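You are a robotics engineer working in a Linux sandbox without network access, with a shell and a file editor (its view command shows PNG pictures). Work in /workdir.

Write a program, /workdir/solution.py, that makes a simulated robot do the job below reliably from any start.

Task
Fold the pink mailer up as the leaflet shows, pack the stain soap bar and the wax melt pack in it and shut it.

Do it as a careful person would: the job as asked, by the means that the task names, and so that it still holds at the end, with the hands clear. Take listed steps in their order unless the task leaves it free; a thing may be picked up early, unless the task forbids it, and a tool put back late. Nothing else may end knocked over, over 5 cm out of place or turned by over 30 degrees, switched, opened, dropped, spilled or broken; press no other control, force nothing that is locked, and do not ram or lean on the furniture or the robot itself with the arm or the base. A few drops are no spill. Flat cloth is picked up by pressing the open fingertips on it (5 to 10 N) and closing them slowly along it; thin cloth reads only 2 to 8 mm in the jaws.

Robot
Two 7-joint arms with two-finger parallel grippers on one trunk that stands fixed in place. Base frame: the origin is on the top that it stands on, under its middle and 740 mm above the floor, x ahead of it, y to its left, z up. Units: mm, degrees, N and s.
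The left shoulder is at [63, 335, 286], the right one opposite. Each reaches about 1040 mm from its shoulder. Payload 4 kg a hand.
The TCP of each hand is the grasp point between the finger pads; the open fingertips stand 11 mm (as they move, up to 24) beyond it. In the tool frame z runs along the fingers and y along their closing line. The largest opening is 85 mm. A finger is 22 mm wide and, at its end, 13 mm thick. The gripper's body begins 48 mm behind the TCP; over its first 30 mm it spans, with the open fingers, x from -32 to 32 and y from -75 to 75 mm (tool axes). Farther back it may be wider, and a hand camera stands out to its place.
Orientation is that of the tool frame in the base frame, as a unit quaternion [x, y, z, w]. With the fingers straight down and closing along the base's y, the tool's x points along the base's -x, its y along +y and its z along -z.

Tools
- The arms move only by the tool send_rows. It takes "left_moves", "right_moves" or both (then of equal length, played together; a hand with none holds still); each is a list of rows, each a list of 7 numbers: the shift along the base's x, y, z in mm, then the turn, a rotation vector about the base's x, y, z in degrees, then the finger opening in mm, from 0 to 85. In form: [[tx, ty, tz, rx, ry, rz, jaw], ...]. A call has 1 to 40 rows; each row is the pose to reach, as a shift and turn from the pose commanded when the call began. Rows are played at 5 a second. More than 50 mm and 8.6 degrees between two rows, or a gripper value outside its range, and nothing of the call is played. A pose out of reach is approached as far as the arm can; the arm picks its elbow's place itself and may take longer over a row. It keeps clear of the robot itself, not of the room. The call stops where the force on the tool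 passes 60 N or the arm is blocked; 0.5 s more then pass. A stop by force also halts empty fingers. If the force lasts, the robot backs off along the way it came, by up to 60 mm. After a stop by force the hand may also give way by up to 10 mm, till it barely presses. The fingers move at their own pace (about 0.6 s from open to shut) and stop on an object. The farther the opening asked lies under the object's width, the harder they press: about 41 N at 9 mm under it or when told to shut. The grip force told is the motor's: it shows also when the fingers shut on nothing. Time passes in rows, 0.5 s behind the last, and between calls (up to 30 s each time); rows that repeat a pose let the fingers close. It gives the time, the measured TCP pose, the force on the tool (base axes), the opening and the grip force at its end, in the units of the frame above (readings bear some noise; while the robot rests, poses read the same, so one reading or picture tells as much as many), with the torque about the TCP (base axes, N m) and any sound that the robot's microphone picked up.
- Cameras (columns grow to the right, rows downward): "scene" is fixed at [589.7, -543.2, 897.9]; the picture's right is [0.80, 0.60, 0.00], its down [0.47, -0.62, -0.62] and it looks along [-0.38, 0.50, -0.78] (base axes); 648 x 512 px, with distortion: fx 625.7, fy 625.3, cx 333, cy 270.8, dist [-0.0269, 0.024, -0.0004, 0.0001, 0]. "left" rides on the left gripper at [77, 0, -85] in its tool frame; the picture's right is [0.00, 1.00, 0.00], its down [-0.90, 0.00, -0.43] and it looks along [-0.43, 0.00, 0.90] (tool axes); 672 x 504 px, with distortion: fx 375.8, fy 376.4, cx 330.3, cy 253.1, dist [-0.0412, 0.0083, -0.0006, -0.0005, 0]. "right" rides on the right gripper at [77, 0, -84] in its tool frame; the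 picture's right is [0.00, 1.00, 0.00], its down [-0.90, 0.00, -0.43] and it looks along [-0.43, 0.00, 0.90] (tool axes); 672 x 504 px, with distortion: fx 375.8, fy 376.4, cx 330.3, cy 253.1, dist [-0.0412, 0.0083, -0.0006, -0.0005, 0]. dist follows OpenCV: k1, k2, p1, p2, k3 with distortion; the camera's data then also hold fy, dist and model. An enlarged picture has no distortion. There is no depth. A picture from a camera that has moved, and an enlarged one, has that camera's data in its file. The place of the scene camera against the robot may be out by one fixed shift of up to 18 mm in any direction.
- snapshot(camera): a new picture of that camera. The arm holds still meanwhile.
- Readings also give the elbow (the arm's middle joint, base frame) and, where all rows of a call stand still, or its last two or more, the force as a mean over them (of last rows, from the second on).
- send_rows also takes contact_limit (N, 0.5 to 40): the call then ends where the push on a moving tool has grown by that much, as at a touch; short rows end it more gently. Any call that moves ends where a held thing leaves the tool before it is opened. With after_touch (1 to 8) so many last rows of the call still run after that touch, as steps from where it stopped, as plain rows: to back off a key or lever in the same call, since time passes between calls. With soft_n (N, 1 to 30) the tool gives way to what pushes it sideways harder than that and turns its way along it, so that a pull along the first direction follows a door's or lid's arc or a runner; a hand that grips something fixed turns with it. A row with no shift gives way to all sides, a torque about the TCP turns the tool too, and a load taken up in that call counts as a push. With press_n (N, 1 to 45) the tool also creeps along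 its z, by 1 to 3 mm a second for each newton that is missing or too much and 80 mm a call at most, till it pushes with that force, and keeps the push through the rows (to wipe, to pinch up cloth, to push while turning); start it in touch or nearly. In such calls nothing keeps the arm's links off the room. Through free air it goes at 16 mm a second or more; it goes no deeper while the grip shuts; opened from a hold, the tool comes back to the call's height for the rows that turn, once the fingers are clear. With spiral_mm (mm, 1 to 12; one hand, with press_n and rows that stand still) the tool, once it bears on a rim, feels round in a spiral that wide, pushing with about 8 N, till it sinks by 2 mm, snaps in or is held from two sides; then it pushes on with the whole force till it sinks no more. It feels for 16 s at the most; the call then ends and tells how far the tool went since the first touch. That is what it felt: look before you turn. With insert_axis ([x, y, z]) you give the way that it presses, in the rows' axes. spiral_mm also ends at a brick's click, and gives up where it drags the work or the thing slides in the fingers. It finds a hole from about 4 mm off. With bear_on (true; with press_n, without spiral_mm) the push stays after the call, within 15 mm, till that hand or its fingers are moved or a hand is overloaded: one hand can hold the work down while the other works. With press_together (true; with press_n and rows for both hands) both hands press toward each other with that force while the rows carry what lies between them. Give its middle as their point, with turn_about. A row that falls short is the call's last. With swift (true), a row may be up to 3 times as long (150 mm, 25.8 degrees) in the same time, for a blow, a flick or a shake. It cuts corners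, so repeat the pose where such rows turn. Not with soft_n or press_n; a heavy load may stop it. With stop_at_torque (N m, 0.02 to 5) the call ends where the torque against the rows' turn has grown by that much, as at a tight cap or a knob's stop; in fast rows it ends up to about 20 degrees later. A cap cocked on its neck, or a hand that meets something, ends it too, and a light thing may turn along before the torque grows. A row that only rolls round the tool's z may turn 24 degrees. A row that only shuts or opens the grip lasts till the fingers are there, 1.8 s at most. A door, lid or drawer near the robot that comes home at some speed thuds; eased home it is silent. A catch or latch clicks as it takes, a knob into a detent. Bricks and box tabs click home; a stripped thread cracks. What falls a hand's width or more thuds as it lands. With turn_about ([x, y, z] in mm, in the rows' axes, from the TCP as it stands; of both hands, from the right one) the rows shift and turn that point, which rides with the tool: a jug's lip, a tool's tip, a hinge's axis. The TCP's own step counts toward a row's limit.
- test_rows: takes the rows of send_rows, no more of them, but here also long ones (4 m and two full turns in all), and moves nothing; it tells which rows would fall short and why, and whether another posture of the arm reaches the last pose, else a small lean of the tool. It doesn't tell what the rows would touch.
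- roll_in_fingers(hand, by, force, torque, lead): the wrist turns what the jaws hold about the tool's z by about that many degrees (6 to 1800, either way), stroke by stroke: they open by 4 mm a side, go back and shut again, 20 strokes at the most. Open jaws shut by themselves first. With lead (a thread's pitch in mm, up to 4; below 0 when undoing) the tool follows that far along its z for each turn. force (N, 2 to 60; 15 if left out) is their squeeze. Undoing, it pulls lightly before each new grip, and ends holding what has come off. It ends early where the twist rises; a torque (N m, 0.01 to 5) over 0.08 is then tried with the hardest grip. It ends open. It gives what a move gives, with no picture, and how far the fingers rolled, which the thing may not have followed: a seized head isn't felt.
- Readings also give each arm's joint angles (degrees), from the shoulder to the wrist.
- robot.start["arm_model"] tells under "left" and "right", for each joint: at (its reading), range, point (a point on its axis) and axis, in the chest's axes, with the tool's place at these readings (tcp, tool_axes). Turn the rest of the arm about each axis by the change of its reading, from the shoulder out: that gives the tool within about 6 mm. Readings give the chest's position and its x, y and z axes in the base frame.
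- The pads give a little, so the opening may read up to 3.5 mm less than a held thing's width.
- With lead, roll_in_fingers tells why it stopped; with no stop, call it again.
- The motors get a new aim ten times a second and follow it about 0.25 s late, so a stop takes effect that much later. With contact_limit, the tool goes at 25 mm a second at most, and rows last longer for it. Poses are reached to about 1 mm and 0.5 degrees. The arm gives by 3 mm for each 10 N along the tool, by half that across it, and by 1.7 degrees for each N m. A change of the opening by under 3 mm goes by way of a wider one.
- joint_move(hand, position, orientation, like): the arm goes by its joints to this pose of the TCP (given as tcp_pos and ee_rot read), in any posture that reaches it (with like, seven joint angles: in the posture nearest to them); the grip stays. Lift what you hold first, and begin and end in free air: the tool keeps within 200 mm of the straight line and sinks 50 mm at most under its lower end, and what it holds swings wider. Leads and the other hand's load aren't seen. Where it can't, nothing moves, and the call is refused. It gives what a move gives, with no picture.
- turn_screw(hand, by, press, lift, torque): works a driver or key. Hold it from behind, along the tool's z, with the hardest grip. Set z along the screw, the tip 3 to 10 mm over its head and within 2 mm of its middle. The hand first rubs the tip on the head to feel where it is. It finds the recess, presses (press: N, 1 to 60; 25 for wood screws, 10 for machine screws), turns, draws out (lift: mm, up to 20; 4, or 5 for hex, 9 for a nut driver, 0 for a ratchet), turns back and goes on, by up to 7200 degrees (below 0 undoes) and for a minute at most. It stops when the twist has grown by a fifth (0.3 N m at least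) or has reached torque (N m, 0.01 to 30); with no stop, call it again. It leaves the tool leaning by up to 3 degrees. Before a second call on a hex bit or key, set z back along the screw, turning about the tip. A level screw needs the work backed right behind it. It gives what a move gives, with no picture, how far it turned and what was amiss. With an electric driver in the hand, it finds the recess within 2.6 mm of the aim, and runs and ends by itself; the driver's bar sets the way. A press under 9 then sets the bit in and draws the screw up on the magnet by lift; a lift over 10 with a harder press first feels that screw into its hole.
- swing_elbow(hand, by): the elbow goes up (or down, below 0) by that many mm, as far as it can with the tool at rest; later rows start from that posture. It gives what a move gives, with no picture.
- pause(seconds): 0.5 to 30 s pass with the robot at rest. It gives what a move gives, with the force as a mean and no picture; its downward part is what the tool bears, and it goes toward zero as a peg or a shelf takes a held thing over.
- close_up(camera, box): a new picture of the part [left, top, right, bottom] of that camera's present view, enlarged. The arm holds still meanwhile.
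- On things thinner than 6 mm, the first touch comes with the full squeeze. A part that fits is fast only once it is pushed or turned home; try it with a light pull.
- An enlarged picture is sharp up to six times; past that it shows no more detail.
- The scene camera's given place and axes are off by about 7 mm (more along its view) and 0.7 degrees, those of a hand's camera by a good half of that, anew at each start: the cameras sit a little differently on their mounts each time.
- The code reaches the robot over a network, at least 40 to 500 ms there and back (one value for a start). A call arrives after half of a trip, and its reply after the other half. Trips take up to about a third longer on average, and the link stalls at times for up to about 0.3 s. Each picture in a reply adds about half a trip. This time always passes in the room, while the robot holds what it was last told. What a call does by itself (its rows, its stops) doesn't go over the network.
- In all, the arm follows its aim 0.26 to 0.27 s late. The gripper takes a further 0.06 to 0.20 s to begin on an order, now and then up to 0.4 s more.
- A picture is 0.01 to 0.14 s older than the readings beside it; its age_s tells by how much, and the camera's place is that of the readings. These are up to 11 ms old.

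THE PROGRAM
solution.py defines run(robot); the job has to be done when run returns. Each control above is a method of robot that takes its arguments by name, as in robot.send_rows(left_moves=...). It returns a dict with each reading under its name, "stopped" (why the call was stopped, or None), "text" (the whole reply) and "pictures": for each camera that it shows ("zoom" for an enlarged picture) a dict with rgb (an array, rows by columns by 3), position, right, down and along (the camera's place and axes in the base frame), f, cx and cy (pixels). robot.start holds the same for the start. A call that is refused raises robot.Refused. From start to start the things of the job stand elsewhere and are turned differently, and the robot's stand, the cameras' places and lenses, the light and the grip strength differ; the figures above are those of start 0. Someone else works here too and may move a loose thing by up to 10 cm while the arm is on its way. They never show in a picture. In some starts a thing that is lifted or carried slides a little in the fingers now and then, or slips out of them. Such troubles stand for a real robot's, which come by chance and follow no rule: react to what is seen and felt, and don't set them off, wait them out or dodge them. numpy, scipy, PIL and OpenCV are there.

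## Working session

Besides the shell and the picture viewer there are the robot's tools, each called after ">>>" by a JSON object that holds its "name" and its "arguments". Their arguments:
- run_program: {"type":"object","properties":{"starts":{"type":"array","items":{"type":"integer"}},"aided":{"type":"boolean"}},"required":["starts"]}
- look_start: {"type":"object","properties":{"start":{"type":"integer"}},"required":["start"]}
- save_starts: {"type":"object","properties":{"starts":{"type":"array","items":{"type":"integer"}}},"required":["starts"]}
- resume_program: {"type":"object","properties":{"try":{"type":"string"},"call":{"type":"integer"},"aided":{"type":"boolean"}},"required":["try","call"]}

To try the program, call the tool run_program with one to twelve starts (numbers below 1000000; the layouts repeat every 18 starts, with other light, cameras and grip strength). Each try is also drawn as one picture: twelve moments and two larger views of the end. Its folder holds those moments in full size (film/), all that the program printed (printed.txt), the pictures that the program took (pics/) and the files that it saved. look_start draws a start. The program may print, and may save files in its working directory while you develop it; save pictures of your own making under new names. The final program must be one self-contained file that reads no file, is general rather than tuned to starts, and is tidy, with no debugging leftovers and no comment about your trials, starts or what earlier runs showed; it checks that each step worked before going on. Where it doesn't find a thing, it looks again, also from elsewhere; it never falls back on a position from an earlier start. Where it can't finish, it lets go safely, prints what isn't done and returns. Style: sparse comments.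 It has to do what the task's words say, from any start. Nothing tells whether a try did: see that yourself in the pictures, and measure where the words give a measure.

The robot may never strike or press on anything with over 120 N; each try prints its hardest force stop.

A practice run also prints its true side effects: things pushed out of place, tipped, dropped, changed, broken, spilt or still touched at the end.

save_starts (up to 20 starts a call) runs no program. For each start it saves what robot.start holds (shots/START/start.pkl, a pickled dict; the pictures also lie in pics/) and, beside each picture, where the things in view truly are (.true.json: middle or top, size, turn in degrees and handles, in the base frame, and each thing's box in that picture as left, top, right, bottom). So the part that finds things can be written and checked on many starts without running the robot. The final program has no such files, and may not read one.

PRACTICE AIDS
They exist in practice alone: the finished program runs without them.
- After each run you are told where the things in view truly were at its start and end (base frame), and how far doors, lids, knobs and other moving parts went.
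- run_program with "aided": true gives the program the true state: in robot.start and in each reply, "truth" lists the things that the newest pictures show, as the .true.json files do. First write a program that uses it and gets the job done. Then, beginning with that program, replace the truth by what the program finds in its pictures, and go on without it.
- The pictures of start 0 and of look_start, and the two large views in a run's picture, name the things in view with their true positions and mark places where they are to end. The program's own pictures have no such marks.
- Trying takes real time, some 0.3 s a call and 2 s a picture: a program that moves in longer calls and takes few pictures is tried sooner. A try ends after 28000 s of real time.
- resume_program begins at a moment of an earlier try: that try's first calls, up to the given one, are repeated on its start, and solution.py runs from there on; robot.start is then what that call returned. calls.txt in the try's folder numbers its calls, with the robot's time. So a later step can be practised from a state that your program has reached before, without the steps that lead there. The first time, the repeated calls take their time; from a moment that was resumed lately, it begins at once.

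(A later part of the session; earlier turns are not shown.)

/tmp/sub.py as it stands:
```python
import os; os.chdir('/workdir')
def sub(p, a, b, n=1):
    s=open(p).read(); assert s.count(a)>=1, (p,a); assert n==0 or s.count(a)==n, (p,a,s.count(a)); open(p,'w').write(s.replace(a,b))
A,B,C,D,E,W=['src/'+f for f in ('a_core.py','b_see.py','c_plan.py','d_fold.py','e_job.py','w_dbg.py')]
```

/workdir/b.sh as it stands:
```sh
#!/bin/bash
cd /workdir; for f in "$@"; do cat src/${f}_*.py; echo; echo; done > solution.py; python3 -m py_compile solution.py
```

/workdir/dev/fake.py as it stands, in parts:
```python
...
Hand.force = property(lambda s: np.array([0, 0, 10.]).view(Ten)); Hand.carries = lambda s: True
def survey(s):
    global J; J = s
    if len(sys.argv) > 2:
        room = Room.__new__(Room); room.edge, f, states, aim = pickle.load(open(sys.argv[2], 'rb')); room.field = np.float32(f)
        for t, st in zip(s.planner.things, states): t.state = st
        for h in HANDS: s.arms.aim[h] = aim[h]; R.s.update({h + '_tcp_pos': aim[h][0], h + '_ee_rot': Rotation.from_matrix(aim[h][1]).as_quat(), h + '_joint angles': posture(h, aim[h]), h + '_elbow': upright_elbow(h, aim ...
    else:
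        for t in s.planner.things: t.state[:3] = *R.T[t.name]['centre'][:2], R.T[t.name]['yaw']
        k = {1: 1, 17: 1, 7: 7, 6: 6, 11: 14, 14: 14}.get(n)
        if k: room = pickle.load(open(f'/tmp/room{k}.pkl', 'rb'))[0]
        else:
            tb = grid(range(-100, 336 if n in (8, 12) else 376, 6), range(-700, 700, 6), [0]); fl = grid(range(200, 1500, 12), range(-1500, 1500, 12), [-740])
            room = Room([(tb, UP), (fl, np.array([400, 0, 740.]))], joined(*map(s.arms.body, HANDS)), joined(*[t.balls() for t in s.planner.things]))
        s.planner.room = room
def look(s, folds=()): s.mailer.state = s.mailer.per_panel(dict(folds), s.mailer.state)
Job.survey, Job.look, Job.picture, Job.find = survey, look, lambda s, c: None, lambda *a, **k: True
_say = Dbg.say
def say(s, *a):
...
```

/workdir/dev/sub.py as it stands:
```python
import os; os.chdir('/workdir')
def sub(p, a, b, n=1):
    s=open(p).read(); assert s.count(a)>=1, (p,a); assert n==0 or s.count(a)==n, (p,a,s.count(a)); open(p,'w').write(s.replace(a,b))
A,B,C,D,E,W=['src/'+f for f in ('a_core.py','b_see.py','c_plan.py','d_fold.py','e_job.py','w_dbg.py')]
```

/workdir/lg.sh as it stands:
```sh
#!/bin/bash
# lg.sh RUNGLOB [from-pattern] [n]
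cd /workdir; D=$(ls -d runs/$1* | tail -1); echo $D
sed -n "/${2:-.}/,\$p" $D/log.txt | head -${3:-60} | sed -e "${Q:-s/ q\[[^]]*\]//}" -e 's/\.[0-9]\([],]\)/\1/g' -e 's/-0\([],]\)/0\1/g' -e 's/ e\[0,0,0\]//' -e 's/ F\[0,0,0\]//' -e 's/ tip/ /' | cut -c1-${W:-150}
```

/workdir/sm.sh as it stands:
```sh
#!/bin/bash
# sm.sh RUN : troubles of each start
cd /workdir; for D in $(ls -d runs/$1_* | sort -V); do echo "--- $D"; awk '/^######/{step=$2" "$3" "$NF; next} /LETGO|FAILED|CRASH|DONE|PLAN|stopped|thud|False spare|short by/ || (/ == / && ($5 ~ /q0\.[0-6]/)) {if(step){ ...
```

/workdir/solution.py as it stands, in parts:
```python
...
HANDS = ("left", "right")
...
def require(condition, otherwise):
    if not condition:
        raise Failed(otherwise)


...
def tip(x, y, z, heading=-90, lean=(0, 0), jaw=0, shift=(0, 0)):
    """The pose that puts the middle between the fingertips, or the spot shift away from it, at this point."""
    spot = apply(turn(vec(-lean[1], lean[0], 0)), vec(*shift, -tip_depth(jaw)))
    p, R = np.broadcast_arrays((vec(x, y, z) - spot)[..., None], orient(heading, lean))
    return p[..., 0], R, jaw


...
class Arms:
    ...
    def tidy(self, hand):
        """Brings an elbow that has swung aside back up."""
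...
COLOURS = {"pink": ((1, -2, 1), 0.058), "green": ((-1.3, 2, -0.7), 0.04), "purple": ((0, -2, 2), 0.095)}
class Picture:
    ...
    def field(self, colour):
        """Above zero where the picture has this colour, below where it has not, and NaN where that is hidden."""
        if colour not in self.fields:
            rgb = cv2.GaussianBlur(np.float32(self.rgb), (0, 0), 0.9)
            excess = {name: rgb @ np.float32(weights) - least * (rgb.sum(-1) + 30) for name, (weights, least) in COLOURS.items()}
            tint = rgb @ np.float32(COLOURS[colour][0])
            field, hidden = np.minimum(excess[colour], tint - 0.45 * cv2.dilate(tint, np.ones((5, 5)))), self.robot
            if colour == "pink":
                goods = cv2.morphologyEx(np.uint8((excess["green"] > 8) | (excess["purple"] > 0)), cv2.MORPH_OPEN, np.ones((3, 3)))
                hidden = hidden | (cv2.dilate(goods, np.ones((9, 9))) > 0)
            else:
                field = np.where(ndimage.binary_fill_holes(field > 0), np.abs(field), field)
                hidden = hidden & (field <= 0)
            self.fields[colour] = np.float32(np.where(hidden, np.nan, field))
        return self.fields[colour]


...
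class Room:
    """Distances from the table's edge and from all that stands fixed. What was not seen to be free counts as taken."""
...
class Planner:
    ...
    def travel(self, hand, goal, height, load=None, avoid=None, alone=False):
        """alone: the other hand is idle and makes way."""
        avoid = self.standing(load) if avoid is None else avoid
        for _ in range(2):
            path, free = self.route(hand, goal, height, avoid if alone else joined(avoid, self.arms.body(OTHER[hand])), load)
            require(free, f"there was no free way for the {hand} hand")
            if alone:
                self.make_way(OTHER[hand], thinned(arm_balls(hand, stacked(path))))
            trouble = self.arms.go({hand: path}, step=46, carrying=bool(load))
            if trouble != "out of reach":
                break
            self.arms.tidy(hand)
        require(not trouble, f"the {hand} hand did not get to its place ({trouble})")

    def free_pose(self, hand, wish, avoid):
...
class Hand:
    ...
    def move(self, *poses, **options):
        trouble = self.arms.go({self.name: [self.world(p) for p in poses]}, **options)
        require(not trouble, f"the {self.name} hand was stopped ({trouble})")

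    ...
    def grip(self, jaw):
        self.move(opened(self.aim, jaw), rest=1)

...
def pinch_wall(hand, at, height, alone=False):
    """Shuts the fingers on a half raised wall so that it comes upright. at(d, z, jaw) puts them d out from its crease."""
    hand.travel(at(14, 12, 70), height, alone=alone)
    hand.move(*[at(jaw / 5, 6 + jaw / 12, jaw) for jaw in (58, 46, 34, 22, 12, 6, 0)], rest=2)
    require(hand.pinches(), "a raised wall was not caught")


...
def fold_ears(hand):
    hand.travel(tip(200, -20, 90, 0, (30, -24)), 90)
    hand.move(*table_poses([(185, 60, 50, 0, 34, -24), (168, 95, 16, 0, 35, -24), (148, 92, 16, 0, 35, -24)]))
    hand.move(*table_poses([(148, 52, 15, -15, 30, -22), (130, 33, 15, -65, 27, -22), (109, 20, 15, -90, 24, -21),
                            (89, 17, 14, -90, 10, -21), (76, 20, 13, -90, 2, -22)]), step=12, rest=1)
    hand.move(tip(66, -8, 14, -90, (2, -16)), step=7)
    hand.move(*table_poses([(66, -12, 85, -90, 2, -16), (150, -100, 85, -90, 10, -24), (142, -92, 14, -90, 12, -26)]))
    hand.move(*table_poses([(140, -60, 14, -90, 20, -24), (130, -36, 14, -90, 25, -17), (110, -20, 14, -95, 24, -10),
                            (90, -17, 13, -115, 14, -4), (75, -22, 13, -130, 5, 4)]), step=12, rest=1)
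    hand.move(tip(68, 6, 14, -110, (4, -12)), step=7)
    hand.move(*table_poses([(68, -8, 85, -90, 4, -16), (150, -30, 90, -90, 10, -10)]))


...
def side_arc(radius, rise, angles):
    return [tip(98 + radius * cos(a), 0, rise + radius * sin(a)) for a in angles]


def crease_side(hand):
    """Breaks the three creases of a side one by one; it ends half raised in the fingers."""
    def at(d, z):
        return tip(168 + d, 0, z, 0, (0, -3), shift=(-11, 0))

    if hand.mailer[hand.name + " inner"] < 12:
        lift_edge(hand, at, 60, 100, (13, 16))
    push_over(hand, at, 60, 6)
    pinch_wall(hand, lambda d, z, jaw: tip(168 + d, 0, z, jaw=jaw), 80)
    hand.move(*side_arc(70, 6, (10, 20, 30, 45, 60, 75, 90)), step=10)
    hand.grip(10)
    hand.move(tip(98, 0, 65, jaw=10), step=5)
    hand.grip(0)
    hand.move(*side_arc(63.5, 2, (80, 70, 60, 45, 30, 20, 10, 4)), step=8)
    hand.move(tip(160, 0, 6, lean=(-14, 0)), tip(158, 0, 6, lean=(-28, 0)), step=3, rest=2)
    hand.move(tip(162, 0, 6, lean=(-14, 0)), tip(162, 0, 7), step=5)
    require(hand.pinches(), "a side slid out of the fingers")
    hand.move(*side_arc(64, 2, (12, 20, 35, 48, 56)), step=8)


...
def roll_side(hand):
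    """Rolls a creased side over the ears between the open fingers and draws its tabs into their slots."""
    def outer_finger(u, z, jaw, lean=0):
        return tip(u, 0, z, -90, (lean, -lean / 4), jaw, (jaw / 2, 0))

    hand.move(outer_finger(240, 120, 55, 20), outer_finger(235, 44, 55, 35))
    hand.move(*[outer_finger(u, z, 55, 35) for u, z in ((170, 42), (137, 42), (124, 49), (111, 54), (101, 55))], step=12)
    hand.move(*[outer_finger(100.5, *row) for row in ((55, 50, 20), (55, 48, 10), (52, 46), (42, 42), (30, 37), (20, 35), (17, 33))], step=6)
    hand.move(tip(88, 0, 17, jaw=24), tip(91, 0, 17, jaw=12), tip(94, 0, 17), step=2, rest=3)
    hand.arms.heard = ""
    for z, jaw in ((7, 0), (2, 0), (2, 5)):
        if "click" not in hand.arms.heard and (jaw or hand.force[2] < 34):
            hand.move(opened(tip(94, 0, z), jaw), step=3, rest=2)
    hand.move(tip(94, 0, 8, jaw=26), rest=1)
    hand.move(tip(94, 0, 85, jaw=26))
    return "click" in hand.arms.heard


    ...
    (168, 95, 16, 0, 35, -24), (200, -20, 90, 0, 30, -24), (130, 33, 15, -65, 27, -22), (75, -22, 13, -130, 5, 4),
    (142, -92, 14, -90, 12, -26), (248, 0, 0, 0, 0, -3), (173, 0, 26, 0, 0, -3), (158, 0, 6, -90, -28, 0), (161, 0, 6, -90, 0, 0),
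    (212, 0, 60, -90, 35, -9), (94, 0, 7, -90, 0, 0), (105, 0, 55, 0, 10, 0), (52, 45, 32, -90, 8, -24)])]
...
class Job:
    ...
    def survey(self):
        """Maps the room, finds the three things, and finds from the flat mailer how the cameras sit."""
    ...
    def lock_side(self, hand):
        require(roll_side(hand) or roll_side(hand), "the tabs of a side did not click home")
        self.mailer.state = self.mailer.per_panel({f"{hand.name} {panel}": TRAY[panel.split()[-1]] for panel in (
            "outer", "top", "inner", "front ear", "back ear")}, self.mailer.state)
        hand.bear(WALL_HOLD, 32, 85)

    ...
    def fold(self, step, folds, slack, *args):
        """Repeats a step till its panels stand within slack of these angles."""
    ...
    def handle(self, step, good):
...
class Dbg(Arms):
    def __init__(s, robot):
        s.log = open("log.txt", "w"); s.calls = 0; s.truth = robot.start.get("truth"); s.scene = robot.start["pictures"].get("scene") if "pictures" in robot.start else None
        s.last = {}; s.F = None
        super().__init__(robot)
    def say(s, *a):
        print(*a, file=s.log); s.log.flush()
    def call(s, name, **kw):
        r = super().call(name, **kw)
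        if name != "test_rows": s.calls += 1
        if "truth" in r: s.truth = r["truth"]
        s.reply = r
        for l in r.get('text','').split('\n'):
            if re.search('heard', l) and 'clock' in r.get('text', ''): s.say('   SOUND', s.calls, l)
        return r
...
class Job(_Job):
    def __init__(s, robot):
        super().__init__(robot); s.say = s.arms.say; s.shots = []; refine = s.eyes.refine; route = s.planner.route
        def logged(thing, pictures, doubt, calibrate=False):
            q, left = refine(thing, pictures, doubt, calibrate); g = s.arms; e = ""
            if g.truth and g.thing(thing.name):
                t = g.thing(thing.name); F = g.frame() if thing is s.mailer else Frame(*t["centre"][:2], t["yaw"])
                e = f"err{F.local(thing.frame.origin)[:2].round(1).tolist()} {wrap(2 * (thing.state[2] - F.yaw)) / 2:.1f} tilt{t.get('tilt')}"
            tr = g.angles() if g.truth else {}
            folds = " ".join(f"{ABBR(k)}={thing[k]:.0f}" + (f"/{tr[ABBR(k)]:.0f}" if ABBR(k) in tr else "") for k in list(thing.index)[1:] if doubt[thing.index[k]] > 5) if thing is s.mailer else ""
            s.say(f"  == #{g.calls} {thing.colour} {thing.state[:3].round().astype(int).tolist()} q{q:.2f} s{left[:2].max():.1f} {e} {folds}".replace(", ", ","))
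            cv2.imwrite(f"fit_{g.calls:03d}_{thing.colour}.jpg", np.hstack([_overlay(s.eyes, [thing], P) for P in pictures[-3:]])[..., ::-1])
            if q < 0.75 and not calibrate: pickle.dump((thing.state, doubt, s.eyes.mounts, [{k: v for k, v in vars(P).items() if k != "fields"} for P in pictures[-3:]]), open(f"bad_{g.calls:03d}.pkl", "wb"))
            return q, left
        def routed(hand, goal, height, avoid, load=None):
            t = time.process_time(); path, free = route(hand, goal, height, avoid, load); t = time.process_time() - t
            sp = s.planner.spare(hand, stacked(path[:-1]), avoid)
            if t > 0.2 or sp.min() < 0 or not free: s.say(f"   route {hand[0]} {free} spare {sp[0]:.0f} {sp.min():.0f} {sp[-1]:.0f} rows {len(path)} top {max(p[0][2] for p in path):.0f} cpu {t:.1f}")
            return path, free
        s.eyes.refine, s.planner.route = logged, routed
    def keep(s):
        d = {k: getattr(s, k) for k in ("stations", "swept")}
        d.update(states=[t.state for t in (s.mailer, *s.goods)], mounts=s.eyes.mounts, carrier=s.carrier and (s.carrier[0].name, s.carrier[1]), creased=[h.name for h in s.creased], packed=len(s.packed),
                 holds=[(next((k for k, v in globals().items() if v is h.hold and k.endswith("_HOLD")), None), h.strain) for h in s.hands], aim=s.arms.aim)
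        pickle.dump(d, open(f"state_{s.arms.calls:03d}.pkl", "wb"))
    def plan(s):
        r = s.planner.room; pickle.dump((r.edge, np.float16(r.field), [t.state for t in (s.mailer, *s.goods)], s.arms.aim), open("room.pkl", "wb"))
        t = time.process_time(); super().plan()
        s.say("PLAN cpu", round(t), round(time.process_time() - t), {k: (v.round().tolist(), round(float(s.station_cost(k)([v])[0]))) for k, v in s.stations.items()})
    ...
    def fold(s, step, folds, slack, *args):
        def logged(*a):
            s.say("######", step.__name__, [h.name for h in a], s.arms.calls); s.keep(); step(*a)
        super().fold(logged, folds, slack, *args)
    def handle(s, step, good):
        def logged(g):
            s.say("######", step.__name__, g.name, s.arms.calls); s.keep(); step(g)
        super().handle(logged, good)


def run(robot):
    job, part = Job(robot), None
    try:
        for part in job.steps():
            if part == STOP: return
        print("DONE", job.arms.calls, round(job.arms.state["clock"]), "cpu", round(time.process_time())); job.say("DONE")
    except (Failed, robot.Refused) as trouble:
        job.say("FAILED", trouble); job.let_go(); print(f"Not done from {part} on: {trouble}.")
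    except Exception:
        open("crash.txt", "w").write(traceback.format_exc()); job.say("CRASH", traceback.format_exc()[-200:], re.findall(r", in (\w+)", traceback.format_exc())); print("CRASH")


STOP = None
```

```bash
cd /workdir && Q="s/XX//" W=135 ./lg.sh 077_start2 "^#148" 16;  Q="s/XX//" W=135 ./lg.sh 077_start2 "pack stain" 14; grep "^#" runs/077_start2/log.txt | awk '{for(i=1;i<=NF;i++) if($i ~ /^q\[/){split(substr($i,3),a,","); if (a[3]>70||a[3]<-70) print $1,$3,$i}}' | awk 'NR%6==1' | tr '\n' ' '
```

```text
runs/077_start2
#148 t274 l [-17,-29,31] e[2,-7,10] F[6,-7,23] w0.3 q[-97,-48,-127,106,-50,52,-7] F=145 lfe=-13 rfe=-19
#149 t276 l [-16,-87,87] e[1,-2,-3] w0.3 q[-103,-47,-124,95,-43,63,-8] F=74 lfe=-4
#150 t278 l [193,-20,116] e[1,0,-4] w0.3 q[-124,-29,-121,121,-37,61,25] 
  == #153 pink [302,0,90] q0.90 s0.6 err[1,0] 0.2 tilt0 F=78/74 B=76/75
###### turn_ears ['left'] 153
#154 t283 l [203,-20,88] e[1,0,-2] F[0,-1,0] w0.3 q[-148,-52,-117,115,-53,92,-28] 
#155 t286 l [150,91,13] e[0,0,-3] w0.3 q[-148,-61,-127,137,-67,80,-7] 
#156 t290 l [79,19,12] e[1,0,-1] F[1,0,0] w0.3 q[-115,-53,-129,110,-52,69,16] rbe=130 B=71
#157 t291 l [68,-9,11] e[0,0,-2] w0.3 q[-113,-52,-128,109,-53,65,14] rbe=67 B=69
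#158 t294 l [146,-107,25] e[3,-14,11] F[3,-19,22] w0.3 q[-142,-57,-132,94,-50,81,29] li=3 lt=2 rfe=-17 lo=-6 F=52
#159 t296 l [155,-86,36] e[80,-69,20] F[2,0,0] w0.3 q[-145,-52,-132,105,-54,78,41] rfe=-15 ro=2 F=76
    ['stopped in row 5 (left hand): the force on the tool passed its limit at 64 N (the readings are from after the stop); the commande
LETGO 159 the left hand was stopped (stopped in row 5 (left hand): the force on the tool passed its limit at 6 ['turn_ears', 'fold_ears
#160 t297 l [155,-86,37] F[2,0,1] w0.3 q[-145,-52,-132,106,-54,78,41] 
#161 t299 l [168,-100,99] e[-1,1,0] w0.3 q[-145,-46,-129,101,-48,84,36] 
#162 t300 r [-180,-6,4] F[-1,0,4] w0.2 q[12,33,-10,136,-15,14,-5] 
runs/077_start2
###### pack stain soap bar 337
#338 t623 l [483,65,99] e[-120,-142,28] w78.1 q[-176,-38,-88,143,-53,62,31] 
    ['left hand out of reach, approached as far as the arm can: row 13 (row 13: joint 1, 4 at its end (1 is at the shoulder); short by 
#340 t625 l [483,64,98] e[-120,-142,28] w78.1 q[-176,-39,-87,143,-53,63,32] 
    ['left hand out of reach, approached as far as the arm can: row 2 (row 2: joint 1, 4 at its end (1 is at the shoulder); short by 18
LETGO 341 the left hand did not get to its place (out of reach) ['pack', 'pick', 'travel', 'require']
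#342 t628 l [483,65,101] w85.4 q[-176,-38,-87,143,-53,62,32] 
#343 t629 l [489,69,141] w85.4 q[-168,-35,-78,138,-44,67,24] 
#344 t630 r [-194,-28,122] w0.0 q[-32,81,-113,119,60,97,-92] 
#345 t632 r [-199,-36,162] e[0,-1,1] w0.0 q[-33,76,-116,115,55,99,-89] 
  == #348 pink [298,-21,92] q0.99 s0.5 err[0,0] 0.2 tilt0 
#349 t638 l [725,191,240] e[0,1,1] w0.0 q[-121,17,-46,101,13,68,-14] 
  == #353 green [81,577,342] q0.99 s0.6 err[0,2] -0.7 tilt0 
###### pack stain soap bar 353
#110 l q[-19,36,-80,117,40,63,88] #146 l q[-53,-16,-99,106,-17,72,-41] #155 l q[-148,-61,-127,137,-67,80,-7] #161 l q[-145,-46,-129,101,-48,84,36] #179 l q[-138,-60,-128,97,-53,82,31] #188 l q[-123,-45,-123,136,-70,49,54] #218 l q[-113,-62,-100,138,-73,64,-28] #224 l q[-103,-50,-86,132,-54,69,-42] #230 l q[-92,-42,-111,124,-52,52,12] #246 l q[-93,-39,-117,122,-48,50,5] #252 l q[-98,-45,-124,124,-58,44,12] #258 l q[-137,-38,-138,135,-78,62,62] #264 l q[-91,-38,-114,121,-46,52,3] #281 l q[-112,-55,-130,102,-53,73,6] #306 r q[-14,70,-94,130,72,81,-114] #312 l q[-118,-48,-126,107,-49,78,14] #321 r q[-6,81,-93,128,81,86,-121] #327 r q[-16,89,-102,109,60,93,-94] #340 l q[-176,-39,-87,143,-53,63,32] #374 r q[-72,89,-105,137,58,98,-97] #384 r q[4,80,-87,98,59,89,-98] #403 r q[-40,30,-87,134,26,40,-153] #409 r q[-36,59,-104,108,44,89,-75] #429 l q[-34,35,-81,109,25,69,-58] #448 l q[-46,66,-97,138,53,37,-51] #457 r q[-25,70,-118,125,58,99,54] #467 l q[-38,40,-83,117,30,61,-60] 
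```

```bash
cd /workdir && python3 - <<'EOF'
exec(open('/workdir/dev/sub.py').read())
sub(B,'''            excess = {name: rgb @ np.float32(weights) - least * (rgb.sum(-1) + 30) for name, (weights, least) in COLOURS.items()}
            tint = rgb @ np.float32(COLOURS[colour][0])
            field, hidden = np.minimum(excess[colour], tint - 0.45 * cv2.dilate(tint, np.ones((5, 5)))), self.robot
''','''            brightness, excess = rgb.sum(-1) + 30, {}
            for name, (weights, least) in COLOURS.items():
                tint = rgb @ np.float32(weights)
                background = np.percentile((tint / brightness)[::8, ::8], 20 if name == "pink" else 75)
                excess[name] = tint - (least if name == "pink" else max(least, background + 0.045)) * brightness
            tint = rgb @ np.float32(COLOURS[colour][0])
            field, hidden = np.minimum(excess[colour], tint - 0.45 * cv2.dilate(tint, np.ones((5, 5)))), self.robot
'''.replace('''np.percentile((tint / brightness)[::8, ::8], 20 if name == "pink" else 75)''','''0 if name == "pink" else np.percentile((tint / brightness)[::8, ::8], 75)''').replace('''(least if name == "pink" else max(least, background + 0.045))''','max(least, background + 0.045)'))
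sub(D,'(150, -100, 85, -90, 10, -24), (142, -92, 14, -90, 12, -26)]))','(150, -120, 85, -90, 10, -24), (146, -114, 14, -90, 12, -26)]))')
sub(D,'(142, -92, 14, -90, 12, -26), (248,','(146, -114, 14, -90, 12, -26), (248,')
sub(D,'''    hand.move(*side_arc(63.5, 2, (80, 70, 60, 45, 30, 20, 10, 4)), step=8)
    hand.move(tip(160, 0, 6, lean=(-14, 0)), tip(158, 0, 6, lean=(-28, 0)), step=3, rest=2)
''','''    hand.move(*side_arc(63.5, 2, (80, 70, 60, 45, 30, 20, 10, 4)), step=8)
    hand.move(tip(162, 0, 4, jaw=9), rest=1)
    hand.grip(0)
    hand.move(tip(160, 0, 5, lean=(-12, 0)), tip(158, 0, 5, lean=(-25, 0)), step=3, rest=2)
''')
sub(D,'''    hand.arms.heard = ""
''','')
sub(E,'''        require(roll_side(hand) or''','''        self.arms.heard = ""
        require(roll_side(hand) or''')
sub(C,'''        for _ in range(2):
            path, free = self.route''','''        for _ in range(2):
            self.arms.tidy(hand)
            path, free = self.route''')
sub(C,'''                break
            self.arms.tidy(hand)
''','''                break
''')
sub(E,'''alone=alone)
        self.arms.tidy(hand)
''','''alone=alone)
''')
# resume support
sub(W,'''s.calls = 0;''','''s.calls = RESUME["call"] if RESUME else 0;''')
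sub(W,'''        pickle.dump(d, open(f"state_''','''        d.update(count=s.count, leaders=s.leaders, call=s.arms.calls)
        pickle.dump(d, open(f"state_''')
sub(W,'''s.shots = [];''','''s.count = 0; s.leaders = []; s.depth = 0;''')
sub(W,'''    def plan(s):
''','''    def survey(s):
        if not RESUME: return super().survey()
        d = RESUME; s.planner.room = Room.__new__(Room); s.planner.room.edge, s.planner.room.field = np.float32(d["edge"]), np.float32(d["field"])
        for t, st in zip((s.mailer, *s.goods), d["states"]): t.state = st
        named = dict(zip(HANDS, s.hands)); s.stations, s.swept, s.eyes.mounts, s.arms.aim = d["stations"], d["swept"], d["mounts"], d["aim"]
        s.carrier, s.creased = d["carrier"] and (named[d["carrier"][0]], d["carrier"][1]), {named[h] for h in d["creased"]}
        for h, (hold, strain) in zip(s.hands, d["holds"]): h.hold, h.strain = hold and globals()[hold], strain
    def skipping(s):
        s.count += 1
        return RESUME and s.count < RESUME["count"]
    def leader(s, step, place=None):
        if s.depth or place is not None: return super().leader(step, place)
        h = s.hands[RESUME["leaders"][len(s.leaders)]] if RESUME and len(s.leaders) < len(RESUME["leaders"]) else super().leader(step)
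        s.leaders = s.leaders + [s.hands.index(h)]; return h
    def plan(s):
        if RESUME: return
''')
sub(W,'''        super().fold(logged, folds, slack, *args)''','''        if not s.skipping(): s.depth = 1; super().fold(logged, folds, slack, *args); s.depth = 0; s.ended(step)''')
sub(W,'''        super().handle(logged, good)''','''        if not s.skipping(): s.depth = 1; super().handle(logged, good); s.depth = 0; s.ended(step)
    def ended(s, step):
        if step.__name__ == STOP: raise KeyboardInterrupt''')
sub(W,'''            if part == STOP: return
''','''            pass
''')
sub(W,'''    except Exception:
''','''    except KeyboardInterrupt:
        job.say("STOPPED")
    except Exception:
''')
sub(W,'STOP = None','STOP = RESUME = None')
sub(W,'''        if name != "test_rows": s.calls += 1
''','''        if name != "test_rows": s.calls += 1
        if name == "swing_elbow": s.say(f"   elbow {kw['hand'][0]} t{r['clock']:.0f}", [round(a) for a in r[kw['hand'] + '_joint angles']])
''')
EOF
cat > rs.py <<'E'
"""rs.py RUN CALL [STOP]: builds a solution that resumes RUN at the step that began at CALL."""
import sys, os, pickle, glob, zlib, base64, numpy as np
os.chdir('/workdir'); os.system('./b.sh a b c d e w'); extra = ''
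if sys.argv[1] != '-':
    D = glob.glob('runs/' + sys.argv[1])[0]; d = pickle.load(open(f'{D}/state_{int(sys.argv[2]):03d}.pkl', 'rb'))
    room = D + '/room.pkl'
    if not os.path.exists(room): room = sorted(glob.glob('runs/*_' + D.split('_')[1].split('_')[0] + '/room.pkl'))[-1]
    edge, field, _, _ = pickle.load(open(room, 'rb')); d.update(edge=np.int16(edge), field=np.int8(np.clip(field, -120, 120)))
    if len(sys.argv) > 4: d.update(eval(sys.argv[4]))
    extra += f'import zlib, base64\nRESUME = pickle.loads(zlib.decompress(base64.b64decode({base64.b64encode(zlib.compress(pickle.dumps(d), 9))!r})))\n'
    print(D, d['count'], d['leaders'], len(extra))
if len(sys.argv) > 3 and sys.argv[3] != '-': extra += f'STOP = {sys.argv[3]!r}\n'
open('solution.py', 'a').write(extra)
E
grep "######" runs/077_start8/log.txt | head -9; python3 rs.py 077_start8 241 second_side "dict(count=9,leaders=[0],call=241)"
```

```text
###### clear stain soap bar 54
###### clear wax melt pack 54
###### raise_front [] 67
###### raise_back [] 91
###### square_walls [] 113
###### turn_ears ['left'] 152
###### turn_ears ['right'] 164
###### first_side ['left'] 185
###### second_side ['right'] 241
runs/077_start8 9 [0] 147634
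```

>>> {"name": "resume_program", "arguments": {"try": "077_start8", "call": 241, "aided": true}}

```text
start 8: the program ran to its end; ended at 598 s after 91 calls; force stops 1, the hardest at 64 N; side effects: none; picture: runs/080_start8/film.png
truly, at the start (base frame, mm): pink mailer middle [192.0, 155.0, 2.0], turned 69.0 degrees; stain soap bar middle [170.0, 616.0, 10.0], turned 94.0 degrees; pink mailer inside top [189.0, 156.0, 3.0], turned 69.0 degrees; wax melt pack middle [290.0, -133.0, 10.0], turned 52.0 degrees; pink mailer front wall middle [277.0, 123.0, 2.0], turned to 0.0 degrees (shut 90.0, open 0.0); pink mailer left front ear middle [232.0, 10.0, 2.0], turned to -0.0 degrees (shut 90.0, open 0.0); pink mailer right front ear middle [319.0, 236.0, 2.0], turned to -0.0 degrees (shut 90.0, open 0.0); pink mailer left outer wall middle [146.0, 34.0, 2.0], turned to -0.0 degrees (shut 90.0, open 0.0); pink mailer left wall top middle [133.0, 1.0, 2.0], turned to 0.0 degrees (shut 90.0, open 0.0); pink mailer left inner wall middle [121.0, -31.0, 2.0], turned to 0.0 degrees (shut 90.0, open 0.0); pink mailer right outer wall middle [239.0, 276.0, 2.0], turned to -0.0 degrees (shut 90.0, open 0.0); pink mailer right wall top middle [252.0, 309.0, 2.0], turned to 0.0 degrees (shut 90.0, open 0.0); pink mailer back wall middle [108.0, 188.0, 2.0], turned to -0.0 degrees (shut 90.0, open 0.0); pink mailer left back ear middle [66.0, 74.0, 2.0], turned to 0.0 degrees (shut 90.0, open 0.0); pink mailer right inner wall middle [264.0, 341.0, 2.0], turned to 0.0 degrees (shut 90.0, open 0.0); pink mailer right back ear middle [153.0, 300.0, 2.0], turned to 0.0 degrees (shut 90.0, open 0.0)
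truly, at the end (base frame, mm): pink mailer middle [286.0, -200.0, 2.0], turned 88.0 degrees; pink mailer inside top [283.0, -200.0, 3.0], turned 88.0 degrees; wax melt pack middle [199.0, -401.0, 10.0], turned -26.0 degrees; pink mailer right front ear middle [334.0, -103.0, 38.0], turned to 80.7 degrees (shut 90.0, open 0.0); pink mailer right inner wall middle [294.0, -25.0, 59.0], turned to -22.1 degrees (shut 90.0, open 0.0); pink mailer right wall top middle [293.0, -43.0, 31.0], turned to 53.1 degrees (shut 90.0, open 0.0); pink mailer right back ear middle [243.0, -100.0, 40.0], turned to 83.0 degrees (shut 90.0, open 0.0); pink mailer right outer wall middle [292.0, -73.0, 15.0], turned to 24.2 degrees (shut 90.0, open 0.0); pink mailer right lid wing middle [183.0, -85.0, 112.0], turned to 0.4 degrees (shut 90.0, open 0.0); pink mailer front wall middle [355.0, -203.0, 31.0], turned to 72.3 degrees (shut 90.0, open 0.0); pink mailer left inner wall middle [280.0, -353.0, 79.0], turned to 17.1 degrees (shut 90.0, open 0.0); pink mailer lid middle [179.0, -195.0, 112.0], turned to -0.3 degrees (shut 90.0, open 0.0); pink mailer back wall middle [215.0, -197.0, 31.0], turned to 66.2 degrees (shut 90.0, open 0.0); pink mailer left wall top middle [280.0, -348.0, 45.0], turned to 26.9 degrees (shut 90.0, open 0.0); pink mailer left lid wing middle [173.0, -305.0, 112.0], turned to -1.2 degrees (shut 90.0, open 0.0); pink mailer tuck flap middle [144.0, -194.0, 190.0], turned to 0.7 degrees (shut 90.0, open 0.0)
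truly, parts that move: pink mailer front wall turns from 90 (shut) to 0 (open) degrees: 0 at the start, -1.2 to 143 on the way, 72.3 at the end; pink mailer left front ear turns from 90 (shut) to 0 (open) degrees: -0 at the start, -9.5 to 165.9 on the way, 85.3 at the end; pink mailer right front ear turns from 90 (shut) to 0 (open) degrees: -0 at the start, -11.7 to 151.3 on the way, 80.7 at the end; pink mailer left outer wall turns from 90 (shut) to 0 (open) degrees: -0 at the start, -0.9 to 93.1 on the way, 39.6 at the end; pink mailer left wall top turns from 90 (shut) to 0 (open) degrees: 0 at the start, -3.4 to 98.3 on the way, 26.9 at the end; pink mailer left inner wall turns from 90 (shut) to 0 (open) degrees: 0 at the start, -4.5 to 100.3 on the way, 17.1 at the end; pink mailer right outer wall turns from 90 (shut) to 0 (open) degrees: -0 at the start, -0.6 to 101 on the way, 24.2 at the end; pink mailer right wall top turns from 90 (shut) to 0 (open) degrees: 0 at the start, -4.1 to 100.3 on the way, 53.1 at the end
Not done from rolling the side walls on: the left hand missed what it was to hold down.
```

```bash
cd /workdir && ./lg.sh 080 . 12; ./sm.sh 080; ls runs/080_start8/film | head -3
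```

```text
runs/080_start8
###### second_side ['right'] 241
#242 t441 r [-148,35,34] e[0,0,2] w0.2 ri=-109 rt=80 lbe=54 rfe=100 ro=91 rbe=99 lfe=60 F=82
#243 t445 r [-54,47,35] e[0,-2,3] F[-2,-2,-1] w0.2 lbe=172 B=83 rbe=98
#244 t447 r [-148,35,35] e[0,0,3] w0.2 lbe=90
#245 t452 r [-57,-39,35] e[0,-1,3] w0.2 lfe=166
#246 t454 r [-151,-13,35] e[0,0,3] w0.2 lfe=86
#247 t456 r [-174,-7,94] e[0,-1,3] w0.2 
#248 t457 l [115,-9,102] e[11,-5,-13] F[-1,0,0] w2.9 ri=-67 rt=61 ro=65 rfe=81 rbe=84 lo=3
   elbow l t460 [-158, -32, -165, 117, -44, 61, 18]
   route l True spare 27 16 16 rows 6 top 122 cpu 0.5
#250 t462 l [162,-9,16] e[0,0,1] F[0,0,3] w3.3 ri=-2 rt=90 ro=-0 F=73 lo=0 B=70
#251 t464 l [161,-10,7] e[-1,-2,12] F[3,1,28] w3.3 rt=88
--- runs/080_start8
second_side right 241
LETGO 288 the left hand missed what it was to hold down second_side, bear, require
  == #295 pink 289,-154,92 q0.46 s1.2 err45.1,-0.5 4.4 tilt0 F=78/72 B=58 lo=36/40
  == #298 pink 289,-157,93 q0.49 s1.1 err41.4,-0.1 4.9 tilt0 F=78/72 B=62 lo=39/40
  == #302 pink 287,-173,89 q0.46 s1.3 err25.4,1.4 1.4 tilt0 F=75/72 B=60/66 lo=33
second_side right 307
LETGO 310 the left hand missed what it was to hold down second_side, bear, require
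second_side right 317
LETGO 321 the left hand missed what it was to hold down second_side, bear, require
FAILED the left hand missed what it was to hold down
LETGO 328 the left hand missed what it was to hold down fold, fold, fold, logged, second_side, bear, require
00_0s.png
01_25s.png
02_71s.png
```

View /workdir/runs/080_start8/film.png

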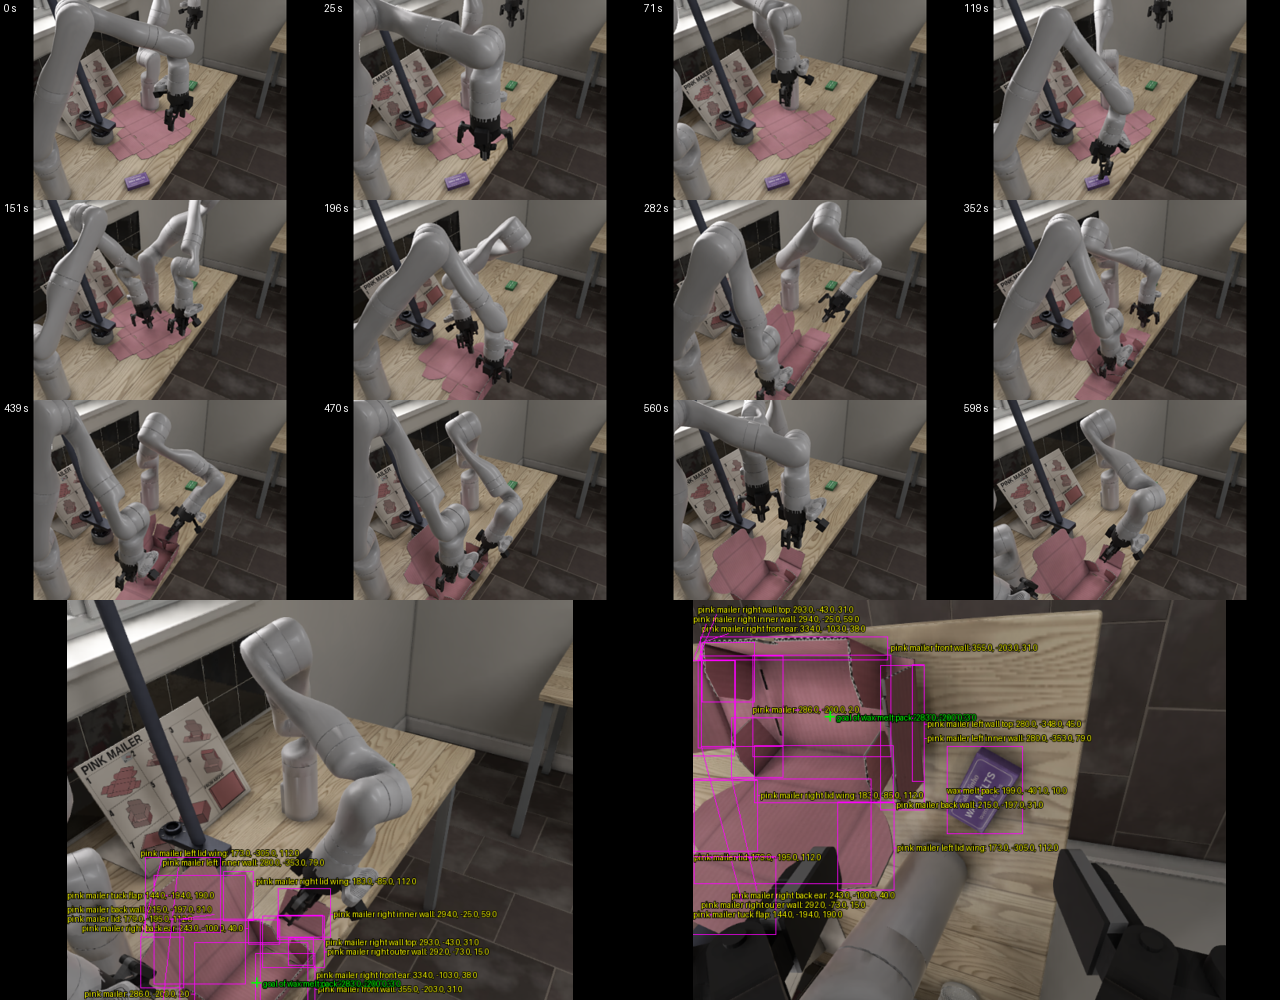

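```bash
cd /workdir && ./b.sh a b c d e w; python3 dev/fake.py 0 | tail -1
```

```text
DONE 247 481 cpu 25
```

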